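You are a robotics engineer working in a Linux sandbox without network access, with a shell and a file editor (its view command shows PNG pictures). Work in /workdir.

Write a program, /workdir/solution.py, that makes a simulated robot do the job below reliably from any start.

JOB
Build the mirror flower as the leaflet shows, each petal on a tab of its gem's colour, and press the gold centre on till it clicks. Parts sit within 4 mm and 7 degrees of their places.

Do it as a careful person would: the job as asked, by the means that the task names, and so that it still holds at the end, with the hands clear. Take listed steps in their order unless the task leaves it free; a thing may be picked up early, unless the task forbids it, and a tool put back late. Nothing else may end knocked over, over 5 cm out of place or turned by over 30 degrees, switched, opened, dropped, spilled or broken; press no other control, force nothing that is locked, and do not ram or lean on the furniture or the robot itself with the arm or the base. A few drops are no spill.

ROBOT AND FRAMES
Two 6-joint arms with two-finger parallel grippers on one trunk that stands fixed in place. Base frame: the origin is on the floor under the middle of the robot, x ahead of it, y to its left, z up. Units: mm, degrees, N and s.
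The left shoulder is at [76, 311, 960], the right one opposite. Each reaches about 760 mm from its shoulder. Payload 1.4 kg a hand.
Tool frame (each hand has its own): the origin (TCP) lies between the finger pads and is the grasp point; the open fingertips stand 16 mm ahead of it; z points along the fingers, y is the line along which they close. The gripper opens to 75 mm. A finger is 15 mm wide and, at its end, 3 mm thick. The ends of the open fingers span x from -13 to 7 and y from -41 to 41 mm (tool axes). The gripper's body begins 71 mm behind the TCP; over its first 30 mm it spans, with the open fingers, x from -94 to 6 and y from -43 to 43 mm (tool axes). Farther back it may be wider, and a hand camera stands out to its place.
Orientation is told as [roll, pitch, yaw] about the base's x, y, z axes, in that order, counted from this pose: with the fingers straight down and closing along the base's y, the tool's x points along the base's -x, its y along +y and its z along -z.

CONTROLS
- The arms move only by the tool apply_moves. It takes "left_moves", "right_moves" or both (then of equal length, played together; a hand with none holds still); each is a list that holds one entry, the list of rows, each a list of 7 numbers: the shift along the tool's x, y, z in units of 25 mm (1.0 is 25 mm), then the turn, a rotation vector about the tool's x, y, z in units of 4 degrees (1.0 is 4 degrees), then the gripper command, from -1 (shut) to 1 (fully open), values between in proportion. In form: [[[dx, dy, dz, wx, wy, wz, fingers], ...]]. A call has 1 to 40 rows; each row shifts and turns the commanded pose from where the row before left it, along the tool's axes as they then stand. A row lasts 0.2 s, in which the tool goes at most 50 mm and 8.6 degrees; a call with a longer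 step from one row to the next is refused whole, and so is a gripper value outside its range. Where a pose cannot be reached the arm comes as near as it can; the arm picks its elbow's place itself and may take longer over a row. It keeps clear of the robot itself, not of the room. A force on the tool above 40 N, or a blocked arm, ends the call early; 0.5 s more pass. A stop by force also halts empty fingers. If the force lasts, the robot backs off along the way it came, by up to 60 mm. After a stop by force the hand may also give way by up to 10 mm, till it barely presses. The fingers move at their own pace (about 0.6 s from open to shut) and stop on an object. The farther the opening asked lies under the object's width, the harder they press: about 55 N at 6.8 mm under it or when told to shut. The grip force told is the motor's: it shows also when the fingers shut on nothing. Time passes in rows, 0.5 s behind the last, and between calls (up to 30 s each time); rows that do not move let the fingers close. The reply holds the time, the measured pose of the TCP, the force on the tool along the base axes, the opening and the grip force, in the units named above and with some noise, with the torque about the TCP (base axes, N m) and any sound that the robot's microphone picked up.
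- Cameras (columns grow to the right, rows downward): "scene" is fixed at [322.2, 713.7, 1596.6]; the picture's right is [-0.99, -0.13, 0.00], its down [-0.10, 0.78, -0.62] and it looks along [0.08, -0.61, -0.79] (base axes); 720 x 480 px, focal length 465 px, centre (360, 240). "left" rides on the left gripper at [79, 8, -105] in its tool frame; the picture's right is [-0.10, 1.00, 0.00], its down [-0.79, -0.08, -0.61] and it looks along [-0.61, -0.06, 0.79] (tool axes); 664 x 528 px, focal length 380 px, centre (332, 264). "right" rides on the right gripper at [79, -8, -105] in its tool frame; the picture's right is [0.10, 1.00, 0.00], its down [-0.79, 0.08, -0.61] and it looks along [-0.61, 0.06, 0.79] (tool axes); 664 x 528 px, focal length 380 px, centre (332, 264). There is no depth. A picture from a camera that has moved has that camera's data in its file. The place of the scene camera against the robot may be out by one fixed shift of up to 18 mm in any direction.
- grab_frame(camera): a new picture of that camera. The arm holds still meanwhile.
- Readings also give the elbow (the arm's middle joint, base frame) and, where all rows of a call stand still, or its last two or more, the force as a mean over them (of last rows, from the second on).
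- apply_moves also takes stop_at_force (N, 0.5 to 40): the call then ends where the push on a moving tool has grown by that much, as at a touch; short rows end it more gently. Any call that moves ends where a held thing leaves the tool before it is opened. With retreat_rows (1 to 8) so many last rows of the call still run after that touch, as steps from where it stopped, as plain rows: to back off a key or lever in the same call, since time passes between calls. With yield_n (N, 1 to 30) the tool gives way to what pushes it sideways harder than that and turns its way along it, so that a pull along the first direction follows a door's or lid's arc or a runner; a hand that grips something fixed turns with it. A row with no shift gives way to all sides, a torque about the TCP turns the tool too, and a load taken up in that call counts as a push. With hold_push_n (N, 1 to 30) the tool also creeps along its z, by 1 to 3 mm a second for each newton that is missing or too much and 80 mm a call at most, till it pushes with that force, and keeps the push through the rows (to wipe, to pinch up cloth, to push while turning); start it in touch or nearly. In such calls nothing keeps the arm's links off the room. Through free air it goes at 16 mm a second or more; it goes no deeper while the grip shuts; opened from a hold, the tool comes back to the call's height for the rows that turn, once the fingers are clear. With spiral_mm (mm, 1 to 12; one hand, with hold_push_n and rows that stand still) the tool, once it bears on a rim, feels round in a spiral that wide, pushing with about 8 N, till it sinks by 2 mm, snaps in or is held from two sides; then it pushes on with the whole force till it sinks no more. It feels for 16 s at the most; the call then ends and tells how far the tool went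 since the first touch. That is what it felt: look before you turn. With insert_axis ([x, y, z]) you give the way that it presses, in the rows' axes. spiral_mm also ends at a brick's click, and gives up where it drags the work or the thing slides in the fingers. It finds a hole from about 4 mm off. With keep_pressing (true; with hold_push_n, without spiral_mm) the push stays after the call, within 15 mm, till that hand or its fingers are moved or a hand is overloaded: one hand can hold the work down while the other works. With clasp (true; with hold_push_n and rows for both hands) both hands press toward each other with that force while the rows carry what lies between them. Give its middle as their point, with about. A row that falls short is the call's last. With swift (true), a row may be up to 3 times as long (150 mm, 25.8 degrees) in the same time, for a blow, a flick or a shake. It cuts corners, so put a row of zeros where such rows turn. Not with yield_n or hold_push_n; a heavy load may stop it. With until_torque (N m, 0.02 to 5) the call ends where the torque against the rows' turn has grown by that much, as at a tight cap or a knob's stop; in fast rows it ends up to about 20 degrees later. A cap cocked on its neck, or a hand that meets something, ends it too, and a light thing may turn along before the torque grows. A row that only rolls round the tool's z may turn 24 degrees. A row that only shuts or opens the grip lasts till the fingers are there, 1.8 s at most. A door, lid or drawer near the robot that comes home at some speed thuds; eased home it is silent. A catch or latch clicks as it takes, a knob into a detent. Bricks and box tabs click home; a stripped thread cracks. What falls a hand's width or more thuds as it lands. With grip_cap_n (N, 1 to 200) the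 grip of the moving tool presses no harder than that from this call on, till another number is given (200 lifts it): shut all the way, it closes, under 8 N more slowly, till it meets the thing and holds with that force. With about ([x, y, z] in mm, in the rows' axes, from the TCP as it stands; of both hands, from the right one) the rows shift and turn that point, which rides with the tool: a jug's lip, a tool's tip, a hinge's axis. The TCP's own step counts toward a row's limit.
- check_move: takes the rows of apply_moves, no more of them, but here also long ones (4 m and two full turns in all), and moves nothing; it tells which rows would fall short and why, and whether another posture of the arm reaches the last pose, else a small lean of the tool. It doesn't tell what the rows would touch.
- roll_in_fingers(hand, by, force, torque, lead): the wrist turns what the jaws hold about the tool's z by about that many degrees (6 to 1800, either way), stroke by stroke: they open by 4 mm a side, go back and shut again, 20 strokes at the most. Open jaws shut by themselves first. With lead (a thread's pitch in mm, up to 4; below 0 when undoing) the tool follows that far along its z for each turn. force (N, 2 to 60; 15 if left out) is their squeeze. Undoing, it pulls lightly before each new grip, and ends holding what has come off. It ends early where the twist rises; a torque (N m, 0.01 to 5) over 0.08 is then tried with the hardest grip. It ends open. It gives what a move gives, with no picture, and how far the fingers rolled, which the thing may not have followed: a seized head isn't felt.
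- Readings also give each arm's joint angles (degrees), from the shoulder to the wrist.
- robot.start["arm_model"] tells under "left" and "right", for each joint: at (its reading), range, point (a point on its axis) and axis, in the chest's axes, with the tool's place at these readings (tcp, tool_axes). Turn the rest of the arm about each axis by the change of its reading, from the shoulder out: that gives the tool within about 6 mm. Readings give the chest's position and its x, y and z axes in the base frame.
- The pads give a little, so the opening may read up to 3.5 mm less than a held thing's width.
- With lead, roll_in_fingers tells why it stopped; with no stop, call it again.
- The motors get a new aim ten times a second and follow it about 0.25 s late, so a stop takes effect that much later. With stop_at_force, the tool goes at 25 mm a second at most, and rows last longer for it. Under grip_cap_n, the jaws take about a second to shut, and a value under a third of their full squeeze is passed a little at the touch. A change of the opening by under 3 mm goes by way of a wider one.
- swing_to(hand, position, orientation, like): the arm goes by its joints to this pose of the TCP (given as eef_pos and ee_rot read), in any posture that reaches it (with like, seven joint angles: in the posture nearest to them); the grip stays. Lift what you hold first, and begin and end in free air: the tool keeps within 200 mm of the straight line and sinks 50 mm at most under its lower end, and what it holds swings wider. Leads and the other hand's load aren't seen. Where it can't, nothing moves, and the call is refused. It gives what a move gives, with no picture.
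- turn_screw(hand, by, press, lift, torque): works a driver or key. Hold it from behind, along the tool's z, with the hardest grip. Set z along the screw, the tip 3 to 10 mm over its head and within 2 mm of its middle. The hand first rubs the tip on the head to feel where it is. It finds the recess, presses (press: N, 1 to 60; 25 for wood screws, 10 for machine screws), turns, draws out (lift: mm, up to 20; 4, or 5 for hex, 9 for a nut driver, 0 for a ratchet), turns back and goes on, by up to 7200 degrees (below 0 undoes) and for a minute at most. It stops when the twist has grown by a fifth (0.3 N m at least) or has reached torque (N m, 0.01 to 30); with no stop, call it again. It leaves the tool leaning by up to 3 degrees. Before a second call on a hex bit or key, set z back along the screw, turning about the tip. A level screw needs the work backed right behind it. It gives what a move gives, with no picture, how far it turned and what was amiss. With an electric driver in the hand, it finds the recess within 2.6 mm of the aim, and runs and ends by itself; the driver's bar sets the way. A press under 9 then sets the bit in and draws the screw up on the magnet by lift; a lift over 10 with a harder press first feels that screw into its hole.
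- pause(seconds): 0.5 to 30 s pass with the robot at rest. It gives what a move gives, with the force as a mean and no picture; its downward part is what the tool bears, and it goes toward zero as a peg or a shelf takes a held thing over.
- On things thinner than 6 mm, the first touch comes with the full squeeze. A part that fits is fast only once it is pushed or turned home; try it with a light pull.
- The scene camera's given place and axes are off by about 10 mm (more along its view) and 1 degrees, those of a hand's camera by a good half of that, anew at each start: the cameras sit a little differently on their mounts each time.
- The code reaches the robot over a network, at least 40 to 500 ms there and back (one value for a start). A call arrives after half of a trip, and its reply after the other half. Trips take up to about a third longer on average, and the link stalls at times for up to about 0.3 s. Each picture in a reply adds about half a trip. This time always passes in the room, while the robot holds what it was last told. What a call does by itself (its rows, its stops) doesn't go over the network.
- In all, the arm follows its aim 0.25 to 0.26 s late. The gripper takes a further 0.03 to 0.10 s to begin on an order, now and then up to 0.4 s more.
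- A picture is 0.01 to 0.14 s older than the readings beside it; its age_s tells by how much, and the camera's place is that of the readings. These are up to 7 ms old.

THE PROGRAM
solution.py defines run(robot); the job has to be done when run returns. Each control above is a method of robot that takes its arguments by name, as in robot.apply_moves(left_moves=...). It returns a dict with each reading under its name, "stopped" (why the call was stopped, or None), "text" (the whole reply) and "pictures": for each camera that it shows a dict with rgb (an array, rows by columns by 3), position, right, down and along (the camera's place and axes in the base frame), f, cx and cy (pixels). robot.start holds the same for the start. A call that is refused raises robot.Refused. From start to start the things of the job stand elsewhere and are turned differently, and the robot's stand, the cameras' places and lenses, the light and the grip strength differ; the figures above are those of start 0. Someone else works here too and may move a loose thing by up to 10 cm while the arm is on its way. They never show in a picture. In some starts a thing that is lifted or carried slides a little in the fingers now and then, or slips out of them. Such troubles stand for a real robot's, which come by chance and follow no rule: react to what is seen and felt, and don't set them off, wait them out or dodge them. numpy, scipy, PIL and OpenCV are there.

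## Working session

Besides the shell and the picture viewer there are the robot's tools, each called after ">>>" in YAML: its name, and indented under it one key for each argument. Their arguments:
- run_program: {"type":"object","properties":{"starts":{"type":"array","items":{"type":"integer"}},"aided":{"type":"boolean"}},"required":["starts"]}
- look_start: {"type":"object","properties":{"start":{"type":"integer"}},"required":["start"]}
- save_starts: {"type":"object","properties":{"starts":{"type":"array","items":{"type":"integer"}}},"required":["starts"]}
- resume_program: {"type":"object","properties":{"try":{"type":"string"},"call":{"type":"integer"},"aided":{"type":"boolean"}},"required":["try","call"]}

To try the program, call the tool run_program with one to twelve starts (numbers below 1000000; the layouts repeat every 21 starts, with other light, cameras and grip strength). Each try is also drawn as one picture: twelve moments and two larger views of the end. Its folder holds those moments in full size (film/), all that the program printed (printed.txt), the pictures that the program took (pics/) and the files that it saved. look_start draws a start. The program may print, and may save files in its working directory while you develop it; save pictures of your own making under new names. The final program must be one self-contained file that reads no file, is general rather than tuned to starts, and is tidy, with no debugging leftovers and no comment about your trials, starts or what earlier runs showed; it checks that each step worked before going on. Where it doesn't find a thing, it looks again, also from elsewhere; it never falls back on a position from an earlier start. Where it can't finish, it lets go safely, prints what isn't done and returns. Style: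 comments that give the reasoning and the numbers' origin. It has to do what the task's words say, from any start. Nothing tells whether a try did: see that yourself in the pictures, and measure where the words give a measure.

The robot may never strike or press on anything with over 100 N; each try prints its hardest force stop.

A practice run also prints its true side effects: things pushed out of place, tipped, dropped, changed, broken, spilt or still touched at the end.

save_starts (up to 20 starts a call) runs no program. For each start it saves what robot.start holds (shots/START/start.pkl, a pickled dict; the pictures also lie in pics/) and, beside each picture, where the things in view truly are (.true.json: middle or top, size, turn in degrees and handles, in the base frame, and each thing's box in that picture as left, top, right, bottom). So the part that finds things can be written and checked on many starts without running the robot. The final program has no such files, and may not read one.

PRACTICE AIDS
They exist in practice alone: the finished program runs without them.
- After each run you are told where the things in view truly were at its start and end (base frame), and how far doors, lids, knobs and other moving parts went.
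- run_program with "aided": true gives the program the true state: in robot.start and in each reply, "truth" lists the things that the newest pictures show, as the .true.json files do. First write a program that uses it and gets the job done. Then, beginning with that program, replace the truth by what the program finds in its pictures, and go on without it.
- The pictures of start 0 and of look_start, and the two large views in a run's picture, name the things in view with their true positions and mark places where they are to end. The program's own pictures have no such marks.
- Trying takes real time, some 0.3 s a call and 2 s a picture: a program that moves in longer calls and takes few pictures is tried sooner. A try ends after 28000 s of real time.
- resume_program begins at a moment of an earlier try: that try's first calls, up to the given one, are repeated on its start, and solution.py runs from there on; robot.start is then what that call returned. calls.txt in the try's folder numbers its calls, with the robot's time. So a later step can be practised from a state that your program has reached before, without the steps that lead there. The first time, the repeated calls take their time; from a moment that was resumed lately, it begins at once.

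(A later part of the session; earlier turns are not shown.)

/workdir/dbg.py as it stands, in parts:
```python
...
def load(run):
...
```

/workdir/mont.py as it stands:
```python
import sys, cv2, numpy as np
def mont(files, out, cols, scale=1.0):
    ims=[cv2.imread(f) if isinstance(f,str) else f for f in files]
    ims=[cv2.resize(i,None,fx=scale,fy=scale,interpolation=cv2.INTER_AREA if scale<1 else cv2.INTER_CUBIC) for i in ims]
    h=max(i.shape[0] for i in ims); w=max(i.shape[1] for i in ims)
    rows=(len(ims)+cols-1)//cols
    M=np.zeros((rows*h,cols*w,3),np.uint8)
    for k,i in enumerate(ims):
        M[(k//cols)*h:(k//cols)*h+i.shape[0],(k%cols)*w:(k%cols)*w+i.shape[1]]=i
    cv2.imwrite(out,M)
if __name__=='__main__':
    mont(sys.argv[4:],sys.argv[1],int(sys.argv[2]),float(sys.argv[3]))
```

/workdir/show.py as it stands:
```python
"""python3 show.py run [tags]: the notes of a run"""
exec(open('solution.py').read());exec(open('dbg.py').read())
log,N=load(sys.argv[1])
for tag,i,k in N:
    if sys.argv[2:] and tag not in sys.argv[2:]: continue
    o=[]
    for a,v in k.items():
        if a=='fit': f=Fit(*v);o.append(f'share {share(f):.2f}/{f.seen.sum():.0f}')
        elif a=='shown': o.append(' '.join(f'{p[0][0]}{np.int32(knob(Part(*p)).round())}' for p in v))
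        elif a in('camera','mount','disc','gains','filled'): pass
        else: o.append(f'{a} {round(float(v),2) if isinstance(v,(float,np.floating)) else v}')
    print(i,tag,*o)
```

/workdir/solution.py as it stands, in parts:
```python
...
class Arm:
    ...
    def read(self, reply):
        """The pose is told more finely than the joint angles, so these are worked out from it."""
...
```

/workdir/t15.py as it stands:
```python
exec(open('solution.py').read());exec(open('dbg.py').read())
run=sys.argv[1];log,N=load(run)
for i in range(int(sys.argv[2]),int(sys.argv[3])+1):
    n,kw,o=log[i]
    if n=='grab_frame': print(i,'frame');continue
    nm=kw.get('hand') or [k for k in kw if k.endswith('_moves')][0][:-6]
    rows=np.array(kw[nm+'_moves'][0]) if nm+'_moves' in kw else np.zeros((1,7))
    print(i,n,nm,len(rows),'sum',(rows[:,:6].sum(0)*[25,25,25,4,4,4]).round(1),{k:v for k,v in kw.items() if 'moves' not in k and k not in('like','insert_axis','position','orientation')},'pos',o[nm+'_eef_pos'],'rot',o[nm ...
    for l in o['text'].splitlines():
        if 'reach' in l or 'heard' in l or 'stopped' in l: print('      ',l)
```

```bash
cd /workdir; python3 t15.py 022_start116 120 140 | cut -c1-300; echo; python3 t15.py 022_start106 240 323 | cut -c1-300; python3 show.py 022_start106 carry pick sunk find_disc | tail -32 | cut -c1-200
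```

```text
120 apply_moves left 8 sum [-41.1   0.3 -70.9   0.5  -3.   -0.3] {} pos [550.0, 41.7, 831.6] rot [1.7, -23.7, -18.7] F [-0.6, 0.0, -5.4] w 34.9 q [28.8 59.8 49.2 47.9 95.7  9.2]
121 frame
122 apply_moves left 37 sum [-239.3  275.3   48.2  -13.2   40.  -129.3] {} pos [588.9, 379.3, 795.4] rot [-5.4, -2.2, 78.8] F [-3.1, -0.6, -3.5] w 39.9 q [-12.9  74.7  27.6  71.9  89.8  65.8]
       stopped in row 23 (left hand): the force on the tool passed its limit at 40 N (the readings are from after the stop); the commanded pose is now the measured one
123 apply_moves left 7 sum [ -3.2  -7.8 -72.8   3.2  -1.4   0. ] {} pos [597.8, 376.8, 879.6] rot [-12.0, -5.2, 78.3] F [15.4, 3.7, 1.4] w 39.9 q [-12.4  63.5  31.2  72.3  89.8  65.3]
124 swing_to left 1 sum [0. 0. 0. 0. 0. 0.] {'hand': 'left'} pos [595.9, 376.0, 876.0] rot [-11.5, -4.9, 78.3] F [11.2, 2.3, 2.6] w 39.9 q [-12.4  63.6  31.7  72.3  89.7  65.4]
125 apply_moves left 2 sum [0. 0. 0. 0. 0. 0.] {} pos [595.7, 376.1, 875.6] rot [-11.4, -4.8, 78.3] F [10.8, 2.7, 1.8] w 39.9 q [-12.4  63.6  31.8  72.2  89.7  65.4]
126 apply_moves left 19 sum [ 11.6  14.7 -46.    1.8  -6.1  74. ] {} pos [564.4, 370.0, 905.9] rot [2.1, -14.7, 4.3] F [17.4, 2.1, 2.7] w 39.9 q [-7.2 57.4 35.5 72.3 91.4 -2.8]
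127 apply_moves left 3 sum [0. 0. 0. 0. 0. 0.] {} pos [562.7, 368.9, 904.2] rot [2.1, -14.3, 4.3] F [12.0, 2.2, 1.5] w 0.0 q [-7.1 57.3 36.1 72.2 91.4 -2.8]
128 frame
129 apply_moves left 22 sum [-22.9  96.8 127.4 -15.    6.6 -80.2] {} pos [546.5, 478.3, 808.1] rot [-2.1, -10.4, 84.6] F [7.5, 1.8, 2.6] w 40.1 q [-21.7  64.7  43.6  65.1  98.3  62.1]
130 frame
131 apply_moves left 8 sum [-1.3 -7.8 -6.1  4.   0.1  0.5] {} pos [544.8, 478.1, 790.1] rot [-2.6, -10.3, 84.7] F [12.4, 3.8, -2.1] w 40.1 q [-21.9  64.1  48.9  59.9  98.   62. ]
132 apply_moves left 4 sum [ 2.3  2.2  6.6 -0.7  0.4 -1. ] {} pos [545.7, 478.7, 790.8] rot [-3.0, -10.5, 85.2] F [14.0, 4.6, -0.3] w 40.1 q [-21.9  63.7  49.5  59.3  97.9  62.5]
133 apply_moves left 8 sum [12.2 11.7 40.2 -2.3  1.7  1.9] {} pos [544.4, 477.3, 774.0] rot [-3.1, -10.0, 84.6] F [-7.2, -3.9, 3.2] w 40.1 q [-22.   64.6  51.8  56.3  97.4  61.9]
134 apply_moves left 3 sum [0. 0. 0. 0. 0. 0.] {} pos [543.3, 477.4, 773.9] rot [-3.1, -9.7, 84.4] F [-12.6, -5.5, 2.8] w 18.8 q [-22.2  64.5  51.8  56.4  97.1  61.5]
135 apply_moves left 9 sum [-17.   -9.6 -87.6   2.4  -1.3  -0.3] {} pos [541.1, 476.2, 822.2] rot [-2.7, -9.4, 84.4] F [-1.3, -2.0, -4.1] w 18.8 q [-22.1  61.6  46.6  65.   97.1  61.6]
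136 frame
137 apply_moves left 25 sum [443.5 -38.8 -18.7   6.1   7.9  47.2] {} pos [394.6, 90.5, 808.8] rot [-3.6, -8.4, 36.2] F [0.5, 1.1, 3.9] w 18.8 q [ 28.9  33.6 100.3  39.2  96.1  64.4]
138 frame
139 apply_moves left 8 sum [-6.4  8.  12.3 -0.5 -2.3  1.2] {} pos [395.6, 93.7, 798.2] rot [-3.9, -9.5, 35.8] F [0.1, 0.0, 3.6] w 18.8 q [ 28.8  34.1 102.3  35.9  96.9  63.8]
140 frame

240 frame
241 apply_moves right 15 sum [ -2.2   9.7   0.6  -4.1  -1.7 -50. ] {} pos [366.1, -19.0, 931.2] rot [0.9, -6.0, 89.7] F [10.7, 9.1, 3.4] w 74.7 q [ 44.9  37.   65.8  73.6  85.2 -44.7]
242 frame
243 apply_moves right 40 sum [ 129.4 -184.5  115.9   44.2  -14.4  161.2] {} pos [317.7, -239.3, 808.9] rot [-0.7, -21.0, -75.5] F [-0.2, 2.0, 3.3] w 72.0 q [ 17.2  12.6 131.6  37.6 111.   93.2]
244 frame
245 apply_moves right 26 sum [ 11.8 -28.7 -91.1 -38.5   0.6 -81.2] {} pos [273.9, -248.3, 880.0] rot [1.4, -25.4, 7.8] F [4.7, 4.0, 1.0] w 72.0 q [ 13.3 -22.2 146.5  30.3  91.    5. ]
246 apply_moves right 3 sum [0. 0. 0. 0. 0. 0.] {} pos [272.9, -248.7, 880.1] rot [1.7, -25.4, 7.8] F [4.6, 4.7, 1.2] w 0.0 q [ 13.  -22.5 146.6  30.4  90.5   4.7]
247 frame
248 apply_moves right 24 sum [-87.6   2.6 124.2  37.3   4.6  80.8] {} pos [382.9, -312.4, 805.0] rot [-0.5, -20.2, -78.8] F [0.4, 0.9, 4.1] w 72.4 q [  0.7  21.8 120.   34.9 110.   78.9]
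249 frame
250 apply_moves right 8 sum [19.6  0.3 20.3 -0.5  1.9 -3.3] {} pos [382.1, -310.8, 779.4] rot [-0.8, -19.8, -77.5] F [0.2, -0.6, 3.4] w 72.4 q [  0.8  25.5 121.7  29.4 109.5  77.8]
251 apply_moves right 7 sum [ -9.4  12.7 -18.3  -3.6  -0.7   3.3] {} pos [384.9, -310.1, 784.2] rot [0.7, -20.0, -78.9] F [5.7, -0.7, -1.7] w 72.4 q [  0.8  24.4 122.1  29.1 109.5  78.8]
252 apply_moves right 7 sum [-0.5  2.1  0.1 -0.4 -0.2  0.9] {} pos [385.8, -310.1, 784.4] rot [1.1, -20.0, -79.9] F [4.8, -1.0, -2.8] w 72.4 q [  0.8  24.4 122.1  29.  109.5  79.8]
253 apply_moves right 7 sum [ 0.1 -0.2 -0.   0.1 -0.1  0.6] {} pos [387.0, -310.1, 784.3] rot [1.5, -19.9, -80.9] F [5.5, 0.8, -2.4] w 72.4 q [  0.8  24.3 122.1  28.9 109.5  80.6]
254 apply_moves right 11 sum [ 14.  -17.3  32.7   3.8   0.8  -4.7] {} pos [379.0, -310.6, 763.8] rot [-1.3, -19.7, -77.7] F [0.0, -0.8, 7.0] w 72.2 q [  0.8  27.9 122.7  26.7 109.5  78.3]
255 apply_moves right 7 sum [ -9.8  13.4 -18.7  -3.4  -0.6   4. ] {} pos [384.6, -310.4, 769.8] rot [0.5, -19.9, -79.5] F [5.9, 0.8, -2.6] w 72.2 q [  0.8  26.8 122.7  26.4 109.5  79.5]
256 apply_moves right 7 sum [ 0.2 -0.5 -0.   0.2  0.1  0.9] {} pos [385.1, -310.2, 769.3] rot [1.0, -19.7, -80.8] F [6.3, 0.0, -2.2] w 72.2 q [  0.7  26.8 122.9  26.3 109.3  80.6]
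257 apply_moves right 7 sum [-0.2  1.2  0.  -0.1 -0.1  1. ] {} pos [386.1, -310.0, 769.8] rot [1.5, -19.8, -81.8] F [7.0, -0.2, -2.5] w 72.2 q [  0.8  26.7 122.9  26.2 109.4  81.6]
258 apply_moves right 3 sum [0. 0. 0. 0. 0. 0.] {} pos [386.4, -310.0, 769.8] rot [1.7, -19.8, -81.9] F [7.9, 0.1, -0.3] w 51.1 q [  0.8  26.6 123.1  25.9 109.4  81.6]
259 apply_moves right 9 sum [-24.5  -0.9 -49.    1.5   0.    2.7] {} pos [379.6, -312.8, 817.3] rot [0.7, -19.6, -83.5] F [0.1, 1.2, -5.7] w 51.1 q [  0.2  19.2 120.1  37.7 109.4  83.1]
260 frame
261 apply_moves right 32 sum [  66.8  354.5   20.2  -36.2    5.4 -112.8] {} pos [492.2, 38.7, 813.0] rot [3.0, -18.4, 31.9] F [3.4, 0.7, 2.2] w 51.1 q [37.3 66.6 39.6 55.3 88.7  5.1]
262 frame
263 apply_moves right 13 sum [-13.3   1.1 -19.4  -0.3  -4.    0.2] {} pos [493.2, 34.3, 802.1] rot [2.9, -18.5, 31.6] F [10.8, 5.4, -1.2] w 51.1 q [36.9 65.7 43.7 51.8 88.8  5. ]
264 apply_moves right 7 sum [11.2 -1.3 -2.4  0.1  3.9  1.2] {} pos [489.0, 33.8, 814.2] rot [3.1, -17.2, 31.6] F [-9.0, -6.5, -2.1] w 51.1 q [37.  66.  40.2 56.3 88.5  5.2]
265 apply_moves right 7 sum [ 1.9 -1.  19.   0.   0.8  0.2] {} pos [496.3, 38.5, 810.5] rot [3.3, -18.0, 31.4] F [-13.4, -10.9, -0.6] w 51.1 q [36.9 69.  35.3 57.5 88.4  5.2]
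266 apply_moves right 7 sum [ -1.3   0.3 -18.5  -0.    1.1   0.2] {} pos [494.3, 36.9, 828.5] rot [3.4, -17.1, 31.2] F [-8.8, -7.8, -0.3] w 51.1 q [36.9 70.4 28.4 63.9 88.3  5.5]
267 apply_moves right 7 sum [ 6.3 -2.1 30.   0.2  1.9  0.3] {} pos [497.6, 39.9, 803.0] rot [3.6, -16.1, 31.0] F [-2.0, -2.0, 2.9] w 51.1 q [36.8 76.8 21.3 65.6 88.   5.6]
268 frame
269 apply_moves right 24 sum [-14.9  -2.8 -30.8   1.7  -7.6  -2.1] {} pos [495.9, 35.6, 804.5] rot [1.5, -19.3, 32.0] F [13.9, 8.8, -1.0] w 51.1 q [37.3 65.7 43.3 51.7 90.3  4.9]
270 apply_moves right 7 sum [11.7  5.1 -2.1 -1.2  3.8  1.1] {} pos [488.3, 33.3, 813.0] rot [2.3, -17.2, 31.9] F [-6.6, -6.2, -2.5] w 51.1 q [37.2 65.9 40.6 56.1 89.3  5.1]
271 apply_moves right 7 sum [ 1.6 -0.7 19.4 -0.4  0.7  0.3] {} pos [495.1, 39.5, 809.4] rot [2.9, -18.1, 31.6] F [-8.8, -7.0, 0.5] w 51.1 q [37.2 68.6 36.4 56.7 88.9  5.3]
272 apply_moves right 7 sum [ -1.5   0.2 -20.   -0.1   0.9   0.4] {} pos [492.2, 37.2, 825.0] rot [3.1, -17.0, 31.5] F [-9.8, -8.0, -1.8] w 51.1 q [37.1 69.3 31.2 62.2 88.6  5.4]
273 apply_moves right 7 sum [ 7.3 -2.1 31.3  0.   2.1  0.2] {} pos [497.2, 40.5, 799.9] rot [3.2, -16.1, 31.3] F [-4.1, -4.8, 1.4] w 51.1 q [37.  77.2 21.  65.4 88.4  5.5]
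274 frame
275 apply_moves right 25 sum [-16.8   0.8 -32.5   0.6  -7.6  -1.7] {} pos [498.1, 36.2, 802.4] rot [2.9, -19.5, 31.1] F [14.8, 8.0, -2.6] w 51.1 q [36.8 66.1 43.1 51.2 89.   5.3]
276 apply_moves right 7 sum [11.8  1.  -2.  -0.8  4.   1.5] {} pos [486.8, 32.0, 807.1] rot [3.2, -16.5, 31.1] F [-5.5, -5.6, -4.5] w 51.1 q [36.9 66.3 41.2 55.7 88.5  5.6]
277 apply_moves right 7 sum [-19.4   2.5  -3.   -0.6  -3.2   0.2] {} pos [505.9, 47.1, 838.3] rot [3.9, -22.0, 30.8] F [-9.6, -7.3, 1.0] w 51.1 q [37.  66.7 34.1 56.9 88.5  5.8]
278 apply_moves right 7 sum [38.5 -6.6 29.8  1.   8.6  0.6] {} pos [493.3, 36.9, 805.2] rot [3.3, -16.0, 30.9] F [10.3, 6.8, 5.4] w 51.1 q [36.9 72.5 29.4 61.9 88.4  5.8]
279 apply_moves right 7 sum [-17.3   3.7 -28.9  -0.3  -2.6  -0.2] {} pos [493.5, 36.9, 831.0] rot [3.5, -16.2, 30.7] F [-5.0, -5.2, 0.6] w 51.1 q [36.9 74.8 18.9 69.9 88.2  5.9]
280 frame
281 apply_moves right 25 sum [-6.6 -6.1 -0.1  1.5 -6.8 -2. ] {} pos [495.6, 31.9, 802.2] rot [2.3, -18.4, 31.4] F [14.9, 8.7, -1.6] w 51.1 q [36.7 66.1 42.8 52.5 89.4  5.1]
282 apply_moves right 7 sum [11.6  4.4 -1.9 -1.5  4.5  1.2] {} pos [491.6, 33.7, 817.9] rot [2.8, -17.5, 31.4] F [-4.2, -4.8, -0.7] w 51.1 q [36.9 66.5 38.5 57.4 88.8  5.2]
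283 apply_moves right 7 sum [ 8.3 -2.2 31.1  0.1  2.   0.4] {} pos [498.4, 37.9, 800.0] rot [2.9, -17.2, 31.2] F [-8.4, -6.9, 0.9] w 51.1 q [36.8 71.9 31.8 58.9 88.7  5.3]
284 apply_moves right 7 sum [ -7.5   1.4 -31.9   0.    0.    0.1] {} pos [489.0, 31.4, 809.9] rot [3.0, -13.9, 31.0] F [-5.5, -4.6, -2.5] w 51.1 q [36.7 74.7 23.6 67.5 88.4  5.5]
285 apply_moves right 7 sum [-10.5   1.3   1.3  -0.3  -1.4   0.1] {} pos [500.6, 35.9, 830.5] rot [3.3, -17.3, 30.6] F [-5.8, -4.0, 2.2] w 51.1 q [36.4 75.  18.7 68.8 88.4  5.6]
       right hand out of reach, approached as far as the arm can: row 1 (row 1: the arm can't take that pose from this posture; short by 12.0 mm and 1.0 degrees)
286 apply_moves right 7 sum [-13.3   2.3 -34.9  -0.3  -3.5  -0.1] {} pos [494.3, 30.3, 834.3] rot [3.2, -16.3, 30.5] F [4.1, 4.3, -2.2] w 51.1 q [36.3 70.5 26.7 66.3 88.4  5.6]
287 swing_to right 1 sum [0. 0. 0. 0. 0. 0.] {'hand': 'right'} pos [492.9, 29.4, 832.2] rot [3.1, -15.8, 30.6] F [3.1, 2.4, 1.5] w 51.1 q [36.4 70.3 27.5 66.1 88.5  5.5]
288 apply_moves right 2 sum [0. 0. 0. 0. 0. 0.] {} pos [492.9, 29.3, 832.0] rot [3.1, -15.8, 30.6] F [2.6, 3.0, 1.1] w 51.1 q [36.4 70.3 27.5 66.1 88.5  5.5]
289 apply_moves right 25 sum [146.1 -83.8  -1.  -23.1  -2.8 -62.1] {} pos [506.4, -145.4, 785.1] rot [2.8, -20.6, 96.6] F [-0.8, 1.2, 2.2] w 51.1 q [ 16.8  55.2  67.1  56.8  69.2 -80.1]
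290 apply_moves right 7 sum [10.4 -0.1 14.6  0.3  1.5  1.3] {} pos [508.1, -145.6, 771.8] rot [2.2, -20.6, 96.7] F [0.6, 0.8, 3.9] w 51.1 q [ 16.8  56.1  68.6  53.8  69.3 -80. ]
291 apply_moves right 1 sum [-5.9 -2.2 -6.6  0.5 -0.4 -0.8] {} pos [508.1, -145.4, 772.0] rot [2.2, -20.7, 96.7] F [-2.3, 0.0, 1.6] w 51.1 q [ 16.8  56.1  68.6  53.8  69.3 -80. ]
292 apply_moves right 3 sum [0. 0. 0. 0. 0. 0.] {} pos [507.1, -145.7, 771.1] rot [2.3, -20.6, 96.7] F [3.0, 1.4, 2.0] w 69.3 q [ 16.8  56.1  68.8  53.7  69.3 -80. ]
293 apply_moves right 8 sum [-26.   -5.3 -66.2   2.3  -0.4  -0.9] {} pos [505.4, -146.6, 811.6] rot [3.1, -20.5, 96.4] F [0.1, -1.0, -4.1] w 69.3 q [ 16.8  53.2  64.8  61.4  69.3 -80. ]
294 apply_moves right 24 sum [ -7.2  13.1 -57.7  21.2  12.4  76.5] {} pos [488.0, -151.0, 898.0] rot [0.7, -9.0, 17.9] F [-12.9, -4.7, -3.4] w 69.3 q [18.9 45.  59.8 66.1 89.4  1. ]
295 apply_moves right 3 sum [0. 0. 0. 0. 0. 0.] {} pos [488.5, -151.3, 899.1] rot [0.7, -9.1, 17.9] F [-12.2, -4.9, -2.5] w 0.1 q [18.9 45.  59.5 66.4 89.4  1. ]
296 frame
297 apply_moves right 26 sum [ 27.8 -18.4  92.8 -26.  -11.3 -83.9] {} pos [512.3, -154.8, 808.0] rot [0.4, -21.2, 104.9] F [1.4, 0.9, 2.3] w 72.2 q [ 15.5  53.5  65.   61.7  68.8 -89.5]
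298 frame
299 apply_moves right 8 sum [ 8.   1.8 22.1 -0.6  1.  -1.3] {} pos [511.4, -154.9, 785.9] rot [0.7, -21.2, 105.8] F [-0.1, 0.6, 4.2] w 72.2 q [ 15.5  55.5  66.4  59.   68.9 -90.5]
300 apply_moves right 4 sum [-2.9  9.1  0.1 -2.  -0.9  0.8] {} pos [504.6, -155.6, 783.3] rot [2.2, -21.4, 105.4] F [-0.7, 0.9, 2.0] w 72.2 q [ 15.6  55.5  67.   59.7  68.6 -90.6]
301 apply_moves right 4 sum [ -8.3 -12.9 -21.1   4.    0.1  -1.5] {} pos [508.3, -155.0, 784.0] rot [1.1, -21.4, 105.8] F [7.8, 2.0, -1.5] w 72.2 q [ 15.5  55.3  67.4  58.7  68.6 -90.7]
302 apply_moves right 7 sum [12.6  7.9 36.2 -2.4  2.2  1.3] {} pos [508.3, -154.7, 767.1] rot [1.0, -20.6, 105.7] F [-2.2, -2.6, 2.8] w 72.2 q [ 15.9  56.7  68.7  55.7  69.4 -90.2]
303 apply_moves right 3 sum [0. 0. 0. 0. 0. 0.] {} pos [508.4, -154.4, 767.0] rot [1.0, -20.6, 105.7] F [-1.7, -1.5, 3.3] w 52.3 q [ 15.9  56.7  68.7  55.6  69.4 -90.2]
304 apply_moves right 9 sum [-27.6  -8.3 -79.7   2.9  -0.   -0.9] {} pos [506.4, -155.9, 815.0] rot [1.7, -20.4, 105.4] F [0.9, -0.6, -4.9] w 52.3 q [ 15.9  52.9  64.4  64.3  69.6 -90.2]
305 frame
306 apply_moves right 26 sum [-138.8   90.7   91.5   20.3    2.2   59.9] {} pos [463.8, 45.9, 816.5] rot [0.7, -19.3, 42.9] F [2.7, 0.9, 3.6] w 52.3 q [40.3 58.5 54.4 47.9 88.4 -2.5]
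307 frame
308 apply_moves right 7 sum [ 1.8 -1.9  9.2 -0.1 -0.6  0.4] {} pos [465.5, 47.7, 808.8] rot [0.7, -19.8, 42.9] F [0.6, -0.5, 3.0] w 52.3 q [40.3 59.  55.2 46.  88.4 -2.5]
309 apply_moves right 4 sum [ 8.2 -0.1 -6.5  0.1  2.   0. ] {} pos [461.4, 42.9, 802.6] rot [0.4, -18.2, 42.5] F [3.9, 1.3, 3.6] w 52.3 q [40.3 59.4 55.7 46.7 88.9 -2.1]
310 apply_moves right 4 sum [-15.   -0.8 -14.7   0.1  -3.3  -0.9] {} pos [462.1, 43.1, 803.3] rot [0.4, -18.5, 42.7] F [11.3, 8.0, 1.3] w 52.3 q [40.3 59.2 56.  46.4 88.9 -2.2]
311 apply_moves right 4 sum [-2.3  0.3 -2.   0.  -0.6  0.8] {} pos [462.3, 43.7, 803.5] rot [0.4, -18.9, 42.5] F [13.3, 8.9, 0.9] w 52.3 q [40.3 59.  56.4 45.8 88.9 -2.1]
312 apply_moves right 4 sum [-3.9 -0.5 -2.5  0.  -0.9 -0.8] {} pos [464.8, 45.6, 808.8] rot [0.3, -19.8, 42.7] F [9.6, 7.6, 0.5] w 52.2 q [40.3 58.3 56.6 45.3 88.9 -2.3]
313 frame
314 apply_moves right 21 sum [29.8 -1.5 36.4 -0.6  4.7  0.4] {} pos [464.1, 44.8, 792.7] rot [0.6, -19.1, 42.6] F [2.2, 2.6, 6.3] w 52.2 q [40.2 60.  56.9 44.  88.6 -2.3]
       heard: snap
315 apply_moves right 1 sum [-8.2  0.3 -8.4 -0.1 -1.3 -0.1] {} pos [464.2, 45.0, 793.1] rot [0.7, -19.1, 42.6] F [-0.3, -1.1, 3.4] w 52.2 q [40.2 60.  56.9 44.  88.5 -2.3]
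316 apply_moves right 3 sum [0. 0. 0. 0. 0. 0.] {} pos [464.3, 44.8, 793.1] rot [0.7, -19.1, 42.6] F [0.5, 0.5, 2.4] w 69.3 q [40.2 60.  56.9 44.  88.5 -2.3]
317 apply_moves right 7 sum [-32.1   0.4 -64.6   0.1  -3.5  -0.1] {} pos [462.6, 43.7, 827.0] rot [0.7, -19.0, 42.6] F [-0.6, -0.5, -4.6] w 69.3 q [40.2 57.5 53.8 49.7 88.5 -2.3]
318 swing_to right 1 sum [0. 0. 0. 0. 0. 0.] {'hand': 'right'} pos [462.2, 42.7, 826.1] rot [0.7, -18.7, 42.6] F [-5.3, -4.8, -1.1] w 69.3 q [40.2 57.6 53.8 49.9 88.5 -2.3]
319 apply_moves right 2 sum [0. 0. 0. 0. 0. 0.] {} pos [462.2, 42.7, 826.1] rot [0.7, -18.7, 42.6] F [-4.9, -2.7, -0.9] w 69.3 q [40.2 57.6 53.8 49.9 88.5 -2.3]
320 frame
321 apply_moves right 12 sum [  84.3    3.8 -139.2    1.3   14.2    3.5] {} pos [378.8, -27.1, 933.1] rot [0.8, -4.6, 39.2] F [9.4, 8.0, 1.6] w 75.0 q [40.2 40.8 59.4 75.2 89.3  0.9]
322 frame
323 apply_moves right 23 sum [ 251.  -444.3  -31.4    5.5    1.9   59.2] {} pos [249.3, -469.7, 941.8] rot [0.5, -1.2, -20.5] F [6.9, -3.3, 2.4] w 75.0 q [-39.2   4.9 108.   66.1  89.1 -18.7]
184 find_disc share 0.87/378 change [ 0.14 -0.1  -0.2   1.64  0.08  0.33]
184 carry text right blue [ 527.15 -212.26  766.44] -> None turn 15 lean 0 tilt 0/1
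192 pick ok True
198 carry text right blue [ 343.26 -160.42  768.32] -> 7 turn 45 lean 0 tilt 0/0
204 pick ok True
207 find_disc share 0.74/398 change [-0.01 -0.05 -0.03 -2.82  1.52 -1.31]
212 find_disc share 0.76/414 change [-0.03  0.04  0.11 -0.97  1.01 -1.58]
213 sunk went [-0.46  0.42 -0.06  0.69 -0.89 10.  ]
217 find_disc share 0.76/406 change [-0.06  0.04 -0.29 -2.65 -0.13 -1.2 ]
217 carry text right blue [ 644.42 -288.05  762.32] -> 9 turn 45 lean 35 tilt 0/9
226 pick ok True
229 find_disc share 0.86/351 change [-0.27  0.13 -0.39 -1.52 -0.38 -0.68]
233 find_disc share 0.88/338 change [-0.17  0.06 -0.32 -0.87  0.26 -0.44]
234 sunk went [-0.61  0.66  0.16 -0.23 -0.5  10.76]
238 find_disc share 0.87/349 change [-0.1  -0.06 -0.22 -0.98  0.58 -0.47]
240 find_disc share 0.94/344 change [ 0.06  0.13  0.   -1.66 -0.92  0.46]
242 find_disc share 0.93/352 change [ 0.06  0.06  0.02 -1.2  -0.38  0.62]
242 carry text right gold [ 328.87 -243.75  762.79] -> 10 turn -75 lean 20 tilt 0/1
247 pick ok False
247 carry text right gold [ 394.24 -311.02  760.78] -> 10 turn -75 lean 20 tilt 0/0
259 pick ok True
262 find_disc share 0.86/421 change [-0.07  0.15 -0.32 -1.82 -1.68 -1.91]
268 find_disc share 0.74/418 change [-0.14  0.48 -0.01 -2.27 -1.63 -2.93]
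274 find_disc share 0.84/419 change [-0.01  0.12 -0.32 -1.48 -0.67 -1.32]
280 find_disc share 0.88/407 change [ 0.01  0.13 -0.4  -0.24 -2.65 -1.74]
296 carry text right gold [ 519.36 -160.52  758.99] -> 10 turn -75 lean 20 tilt 0/0
304 pick ok True
307 find_disc share 0.92/356 change [ 0.03 -0.12 -0.35  1.87 -1.47  0.71]
313 find_disc share 0.93/324 change [-0.04 -0.04 -0.22  1.34 -0.77  0.57]
314 sunk went [ 0.03  0.31  0.16 -0.41 -0.66  9.49]
320 find_disc share 0.94/363 change [-0.   -0.07 -0.3   1.64 -1.04  0.7 ]
322 find_disc share 0.97/317 change [-0.01  0.14 -0.05  0.5  -2.84 -0.18]
```

```bash
cd /workdir; cat t16.py; cat t23.py; python3 show.py 022_start116 carry pick look| sed -n 20,45p | cut -c1-200
```

```text
"""command against reading, per call"""
exec(open('solution.py').read());exec(open('dbg.py').read())
def trace(run):
    log,N=load(run);C={};Q={}
    for i,(n,kw,o) in enumerate(log):
        if n=='swing_to':
            nm=kw['hand'];r,p,y=kw['orientation'];C[nm]=shift(*kw['position'])@rz(y)@ry(p)@rx(r)@DOWN
        elif n=='apply_moves':
            nm=[k for k in kw if k.endswith('_moves')][0][:-6]
            for row in kw[nm+'_moves'][0]: C[nm]=C[nm]@twist(np.r_[np.array(row[3:6])*4,np.array(row[:3])*25])
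        else: continue
        side=1 if nm=='left' else -1
        q=np.delete(o[nm+'_joint angles'],2)
        yield i,nm,backward(side,C[nm]),q,Q.get(nm,q),o,kw
        Q[nm]=q
if __name__=='__main__':
    for i,nm,c,q,q0,o,kw in trace(sys.argv[1]):
        if int(sys.argv[2])<=i<=int(sys.argv[3]): print(i,nm[0],len(kw.get(nm+'_moves',[[]])[0]),'q',q,'moved',(q-q0).round(1),'lead',(c-q).round(1),'F',o[nm+'_ft_force'],'z',o[nm+'_eef_pos'][2],'push' if 'hold_push_n' in kw else '')
"""whole pictures: t23.py run:i ..."""
exec(open('solution.py').read());exec(open('dbg.py').read())
ims=[];L={}
for a in sys.argv[1:]:
    run,i=a.split(':');i=int(i)
    if run not in L: L[run]=load(run)
    log,N=L[run];pic=Picture(shot(log,i),ONE)
    items=[(PART[k['kind']],k['fit'][0]) for t,j,k in N if j==i and t=='blob']
    ims.append(label(draw(pic,items,1),a))
mont(ims,'v.png',3,1)
128 look r[526 496 769]
128 carry text left red [526.23 496.3  768.9 ] -> 4 turn -105 lean 20 tilt 0/13
130 look r[523 497 767]
135 pick ok True
145 look 
149 carry text right blue [ 448.   -279.98  771.06] -> 7 turn 45 lean 0 tilt 0/0
152 look b[ 445 -290  768]
157 pick ok True
170 look 
170 carry text right blue [ 339.59 -302.93  768.68] -> 5 turn -45 lean 10 tilt 0/1
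173 look b[ 338 -312  769] g[ 336 -159  761]
177 pick ok True
195 look 
195 carry text left blue [ 453.14 -108.56  768.63] -> 3 turn -75 lean 25 tilt 0/1
198 look b[ 450 -116  772] b[ 611 -105  771] b[ 621 -319  772]
204 pick ok True
217 look 
217 carry text right blue [ 611.22 -105.49  770.61] -> 9 turn 45 lean 35 tilt 0/1
220 look b[ 610 -111  769]
227 pick ok True
246 look 
246 carry text right blue [ 620.99 -318.65  771.52] -> None turn -135 lean 30 tilt 0/1
248 look b[ 616 -328  770]
255 pick ok True
260 carry text left blue [327.81 223.84 770.11] -> 1 turn 45 lean 0 tilt 0/0
263 look b[388 220 770]
```

```bash
cd /workdir; python3 t16.py 022_start106 232 292 | cut -c1-220; python3 - <<'E'
exec(open('solution.py').read());exec(open('dbg.py').read())
log,N=load('022_start106')
for i in (243,245,248):
    print(i,[l for l in log[i][2]['text'].splitlines() if not l.startswith(('left','chest'))])
E
```

```text
232 r 4 q [ 36.1  50.6  76.4  20.4 102.6  21.9] moved [ 0.   0.   0.  -0.4  0.  -0.4] lead [ 0.5  1.7  0.1 -0.6 -0.3 -0.3] F [2.1, 0.5, 3.7] z 804.2 
234 r 21 q [ 36.   51.8  77.7  17.9 102.9  22. ] moved [-0.1  1.2  1.3 -2.5  0.3  0.1] lead [-0.1  2.2  0.3  0.4 -0.2 -0. ] F [2.3, 1.5, 5.4] z 789.2 
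235 r 1 q [ 36.   51.8  77.7  17.9 102.9  22. ] moved [0. 0. 0. 0. 0. 0.] lead [-0.1  1.1  0.2  0.2 -0.1 -0. ] F [1.1, 1.1, 2.7] z 789.6 
236 r 3 q [ 36.   51.8  77.7  17.9 102.9  22. ] moved [0. 0. 0. 0. 0. 0.] lead [-0.1  1.1  0.2  0.2 -0.1 -0. ] F [-0.1, -0.5, -0.8] z 790.1 
237 r 8 q [ 36.   47.6  74.9  25.5 102.9  22. ] moved [ 0.  -4.2 -2.8  7.6  0.   0. ] lead [-0.1 -2.  -1.8  1.2 -0.1 -0. ] F [-1.4, 0.1, -5.5] z 832.2 
239 r 14 q [40.5 40.4 60.3 75.  89.   1. ] moved [  4.5  -7.2 -14.6  49.5 -13.9 -21. ] lead [ 0.4 -0.2 -1.9  1.2 -1.1 -0.9] F [-3.2, -3.6, -3.8] z 931.9 
241 r 15 q [ 44.9  37.   65.8  73.6  85.2 -44.7] moved [  4.4  -3.4   5.5  -1.4  -3.8 -45.7] lead [ 0.3 -1.5  0.  -0.4 -1.1 -0.8] F [10.7, 9.1, 3.4] z 931.2 
243 r 40 q [ 17.2  12.6 131.6  37.6 111.   93.2] moved [-27.7 -24.4  65.8 -36.   25.8 137.9] lead [-0.4  1.1  0.4 -0.9  0.7  0.5] F [-0.2, 2.0, 3.3] z 808.9 
245 r 26 q [ 13.3 -22.2 146.5  30.3  91.    5. ] moved [ -3.9 -34.8  14.9  -7.3 -20.  -88.2] lead [-1.5 -1.7  0.7  1.7 -3.4 -5.4] F [4.7, 4.0, 1.0] z 880.0 
246 r 3 q [ 13.  -22.5 146.6  30.4  90.5   4.7] moved [-0.3 -0.3  0.1  0.1 -0.5 -0.3] lead [-1.2 -1.4  0.6  1.6 -2.9 -5.1] F [4.6, 4.7, 1.2] z 880.1 
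248 r 24 q [  0.7  21.8 120.   34.9 110.   78.9] moved [-12.3  44.3 -26.6   4.5  19.5  74.2] lead [ 0.9  0.7  0.5 -1.7  0.3 -2.2] F [0.4, 0.9, 4.1] z 805.0 
250 r 8 q [  0.8  25.5 121.7  29.4 109.5  77.8] moved [ 0.1  3.7  1.7 -5.5 -0.5 -1.1] lead [ 1.8  0.8  0.5 -1.4 -1.1 -3.3] F [0.2, -0.6, 3.4] z 779.4 
251 r 7 q [  0.8  24.4 122.1  29.1 109.5  78.8] moved [ 0.  -1.1  0.4 -0.3  0.   1. ] lead [ 1.7 -1.9  0.1 -1.2 -1.2 -2.3] F [5.7, -0.7, -1.7] z 784.2 
252 r 7 q [  0.8  24.4 122.1  29.  109.5  79.8] moved [ 0.   0.   0.  -0.1  0.   1. ] lead [ 1.8 -1.9  0.1 -1.5 -1.1 -2.6] F [4.8, -1.0, -2.8] z 784.4 
253 r 7 q [  0.8  24.3 122.1  28.9 109.5  80.6] moved [ 0.  -0.1  0.  -0.1  0.   0.8] lead [ 1.8 -1.8  0.1 -1.3 -1.  -2.7] F [5.5, 0.8, -2.4] z 784.3 
254 r 11 q [  0.8  27.9 122.7  26.7 109.5  78.3] moved [ 0.   3.6  0.6 -2.2  0.  -2.3] lead [ 1.8  0.9  0.4 -2.1 -1.1 -3.8] F [0.0, -0.8, 7.0] z 763.8 
255 r 7 q [  0.8  26.8 122.7  26.4 109.5  79.5] moved [ 0.  -1.1  0.  -0.3  0.   1.2] lead [ 1.6 -1.9  0.4 -1.6 -1.3 -2.4] F [5.9, 0.8, -2.6] z 769.8 
256 r 7 q [  0.7  26.8 122.9  26.3 109.3  80.6] moved [-0.1  0.   0.2 -0.1 -0.2  1.1] lead [ 1.7 -1.9  0.2 -1.3 -1.1 -2.5] F [6.3, 0.0, -2.2] z 769.3 
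257 r 7 q [  0.8  26.7 122.9  26.2 109.4  81.6] moved [ 0.1 -0.1  0.  -0.1  0.1  1. ] lead [ 1.6 -1.8  0.2 -1.4 -1.1 -2.6] F [7.0, -0.2, -2.5] z 769.8 
258 r 3 q [  0.8  26.6 123.1  25.9 109.4  81.6] moved [ 0.  -0.1  0.2 -0.3  0.   0. ] lead [ 1.6 -1.7  0.  -1.1 -1.1 -2.6] F [7.9, 0.1, -0.3] z 769.8 
259 r 9 q [  0.2  19.2 120.1  37.7 109.4  83.1] moved [-0.6 -7.4 -3.  11.8  0.   1.5] lead [ 0.9 -1.8 -1.7  0.4 -1.  -2.2] F [0.1, 1.2, -5.7] z 817.3 
261 r 32 q [37.3 66.6 39.6 55.3 88.7  5.1] moved [ 37.1  47.4 -80.5  17.6 -20.7 -78. ] lead [ 3.2 -2.1  5.9 -3.2 -1.2 -1.9] F [3.4, 0.7, 2.2] z 813.0 
263 r 13 q [36.9 65.7 43.7 51.8 88.8  5. ] moved [-0.4 -0.9  4.1 -3.5  0.1 -0.1] lead [ 3.6 -5.4  5.6 -3.2 -1.2 -1.5] F [10.8, 5.4, -1.2] z 802.1 
264 r 7 q [37.  66.  40.2 56.3 88.5  5.2] moved [ 0.1  0.3 -3.5  4.5 -0.3  0.2] lead [ 3.2 -3.3  4.2 -1.3 -1.3 -0.9] F [-9.0, -6.5, -2.1] z 814.2 
265 r 7 q [36.9 69.  35.3 57.5 88.4  5.2] moved [-0.1  3.  -4.9  1.2 -0.1  0. ] lead [ 3.3 -2.3  5.4 -2.1 -1.2 -0.7] F [-13.4, -10.9, -0.6] z 810.5 
266 r 7 q [36.9 70.4 28.4 63.9 88.3  5.5] moved [ 0.   1.4 -6.9  6.4 -0.1  0.3] lead [ 3.2 -3.4  7.7 -3.  -1.3 -1. ] F [-8.8, -7.8, -0.3] z 828.5 
267 r 7 q [36.8 76.8 21.3 65.6 88.   5.6] moved [-0.1  6.4 -7.1  1.7 -0.3  0.1] lead [ 3.3 -3.   8.  -2.9 -1.  -0.9] F [-2.0, -2.0, 2.9] z 803.0 
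269 r 24 q [37.3 65.7 43.3 51.7 90.3  4.9] moved [  0.5 -11.1  22.  -13.9   2.3  -0.7] lead [ 3.1 -5.2  5.7 -2.8 -0.8 -1.7] F [13.9, 8.8, -1.0] z 804.5 
270 r 7 q [37.2 65.9 40.6 56.1 89.3  5.1] moved [-0.1  0.2 -2.7  4.4 -1.   0.2] lead [ 3.3 -3.4  4.3 -1.5 -1.3 -0.8] F [-6.6, -6.2, -2.5] z 813.0 
271 r 7 q [37.2 68.6 36.4 56.7 88.9  5.3] moved [ 0.   2.7 -4.2  0.6 -0.4  0.2] lead [ 3.2 -2.1  5.  -1.9 -1.4 -0.9] F [-8.8, -7.0, 0.5] z 809.4 
272 r 7 q [37.1 69.3 31.2 62.2 88.6  5.4] moved [-0.1  0.7 -5.2  5.5 -0.3  0.1] lead [ 3.1 -3.4  6.9 -2.6 -1.3 -0.8] F [-9.8, -8.0, -1.8] z 825.0 
273 r 7 q [37.  77.2 21.  65.4 88.4  5.5] moved [ -0.1   7.9 -10.2   3.2  -0.2   0.1] lead [ 3.2 -4.5 10.9 -4.2 -1.3 -0.9] F [-4.1, -4.8, 1.4] z 799.9 
275 r 25 q [36.8 66.1 43.1 51.2 89.   5.3] moved [ -0.2 -11.1  22.1 -14.2   0.6  -0.2] lead [ 3.7 -5.9  6.3 -2.7 -0.5 -1.8] F [14.8, 8.0, -2.6] z 802.4 
276 r 7 q [36.9 66.3 41.2 55.7 88.5  5.6] moved [ 0.1  0.2 -1.9  4.5 -0.5  0.3] lead [ 3.3 -3.8  3.7 -1.  -1.2 -1. ] F [-5.5, -5.6, -4.5] z 807.1 
277 r 7 q [37.  66.7 34.1 56.9 88.5  5.8] moved [ 0.1  0.4 -7.1  1.2  0.   0.2] lead [ 3.2 -2.4  5.7 -2.2 -1.4 -0.9] F [-9.6, -7.3, 1.0] z 838.3 
278 r 7 q [36.9 72.5 29.4 61.9 88.4  5.8] moved [-0.1  5.8 -4.7  5.  -0.1  0. ] lead [ 3.2 -2.8  7.9 -1.6 -1.2 -0.8] F [10.3, 6.8, 5.4] z 805.2 
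279 r 7 q [36.9 74.8 18.9 69.9 88.2  5.9] moved [  0.    2.3 -10.5   8.   -0.2   0.1] lead [ 3.3 -5.2 11.5 -5.2 -1.1 -0.8] F [-5.0, -5.2, 0.6] z 831.0 
281 r 25 q [36.7 66.1 42.8 52.5 89.4  5.1] moved [ -0.2  -8.7  23.9 -17.4   1.2  -0.8] lead [ 3.6 -6.1  7.1 -4.3  0.  -1.7] F [14.9, 8.7, -1.6] z 802.2 
282 r 7 q [36.9 66.5 38.5 57.4 88.8  5.2] moved [ 0.2  0.4 -4.3  4.9 -0.6  0.1] lead [ 3.2 -3.2  4.9 -1.6 -1.4 -0.9] F [-4.2, -4.8, -0.7] z 817.9 
283 r 7 q [36.8 71.9 31.8 58.9 88.7  5.3] moved [-0.1  5.4 -6.7  1.5 -0.1  0.1] lead [ 3.3 -2.8  7.4 -2.7 -1.4 -0.7] F [-8.4, -6.9, 0.9] z 800.0 
284 r 7 q [36.7 74.7 23.6 67.5 88.4  5.5] moved [-0.1  2.8 -8.2  8.6 -0.3  0.2] lead [ 3.3 -6.4  9.7 -4.6 -1.1 -0.8] F [-5.5, -4.6, -2.5] z 809.9 
285 r 7 q [36.4 75.  18.7 68.8 88.4  5.6] moved [-0.3  0.3 -4.9  1.3  0.   0.1] lead [ 3.6 -4.1  9.3 -4.6 -1.3 -0.8] F [-5.8, -4.0, 2.2] z 830.5 
286 r 7 q [36.3 70.5 26.7 66.3 88.4  5.6] moved [-0.1 -4.5  8.  -2.5  0.   0. ] lead [ 3.6 -5.   3.9 -2.8 -1.4 -0.8] F [4.1, 4.3, -2.2] z 834.3 
287 r 0 q [36.4 70.3 27.5 66.1 88.5  5.5] moved [ 0.1 -0.2  0.8 -0.2  0.1 -0.1] lead [-0.1  0.2  0.5  0.2 -0.1  0.1] F [3.1, 2.4, 1.5] z 832.2 
288 r 2 q [36.4 70.3 27.5 66.1 88.5  5.5] moved [0. 0. 0. 0. 0. 0.] lead [-0.1  0.2  0.5  0.2 -0.1  0.1] F [2.6, 3.0, 1.1] z 832.0 
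289 r 25 q [ 16.8  55.2  67.1  56.8  69.2 -80.1] moved [-19.6 -15.1  39.6  -9.3 -19.3 -85.6] lead [-0.5  1.1  1.  -1.2 -0.8 -0.5] F [-0.8, 1.2, 2.2] z 785.1 
290 r 7 q [ 16.8  56.1  68.6  53.8  69.3 -80. ] moved [ 0.   0.9  1.5 -3.   0.1  0.1] lead [-0.5  1.7  0.7 -1.   0.6  0.7] F [0.6, 0.8, 3.9] z 771.8 
291 r 1 q [ 16.8  56.1  68.6  53.8  69.3 -80. ] moved [0. 0. 0. 0. 0. 0.] lead [-0.2  0.9  0.3 -0.5  0.3  0.3] F [-2.3, 0.0, 1.6] z 772.0 
292 r 3 q [ 16.8  56.1  68.8  53.7  69.3 -80. ] moved [ 0.   0.   0.2 -0.1  0.   0. ] lead [-0.2  0.9  0.1 -0.4  0.3  0.3] F [3.0, 1.4, 2.0] z 771.1 
243 ['time_s: 559.8', 'right_eef_pos: [317.7, -239.3, 808.9]', 'right_ee_rot: [-0.7, -21.0, -75.5]', 'right_ft_force: [-0.2, 2.0, 3.3]', 'right_mean force: [-0.07, 1.15, 3.58]', 'right_wrist_torque: [0.08, 0.2, 0.03]', 'right_width: 72.0', 'right_grip_force: 0.1', 'right_joint angles: [17.2, 12.6, 0.0, 131.6, 37.6, 111.0, 93.2]', 'right_elbow: [134.2, -276.0, 1219.6]', "right joints allow a turn about the tool's z of: [20.0, -220.0]"]
245 ['time_s: 566.1', 'right_eef_pos: [273.9, -248.3, 880.0]', 'right_ee_rot: [1.4, -25.4, 7.8]', 'right_ft_force: [4.7, 4.0, 1.0]', 'right_mean force: [5.02, 4.18, 0.79]', 'right_wrist_torque: [-0.01, -0.12, -0.13]', 'right_width: 72.0', 'right_grip_force: 0.1', 'right_joint angles: [13.3, -22.2, 0.0, 146.5, 30.3, 91.0, 5.0]', 'right_elbow: [-15.3, -317.3, 1203.3]', "right joints allow a turn about the tool's z of: [120.0, -130.0]"]
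248 ['time_s: 574.2', 'right_eef_pos: [382.9, -312.4, 805.0]', 'right_ee_rot: [-0.5, -20.2, -78.8]', 'right_ft_force: [0.4, 0.9, 4.1]', 'right_mean force: [0.37, 0.94, 3.44]', 'right_wrist_torque: [0.11, 0.17, 0.07]', 'right_width: 72.4', 'right_grip_force: 0.0', 'right_joint angles: [0.7, 21.8, 0.0, 120.0, 34.9, 110.0, 78.9]', 'right_elbow: [178.6, -296.6, 1200.8]', "right joints allow a turn about the tool's z of: [30.0, -210.0]"]
```

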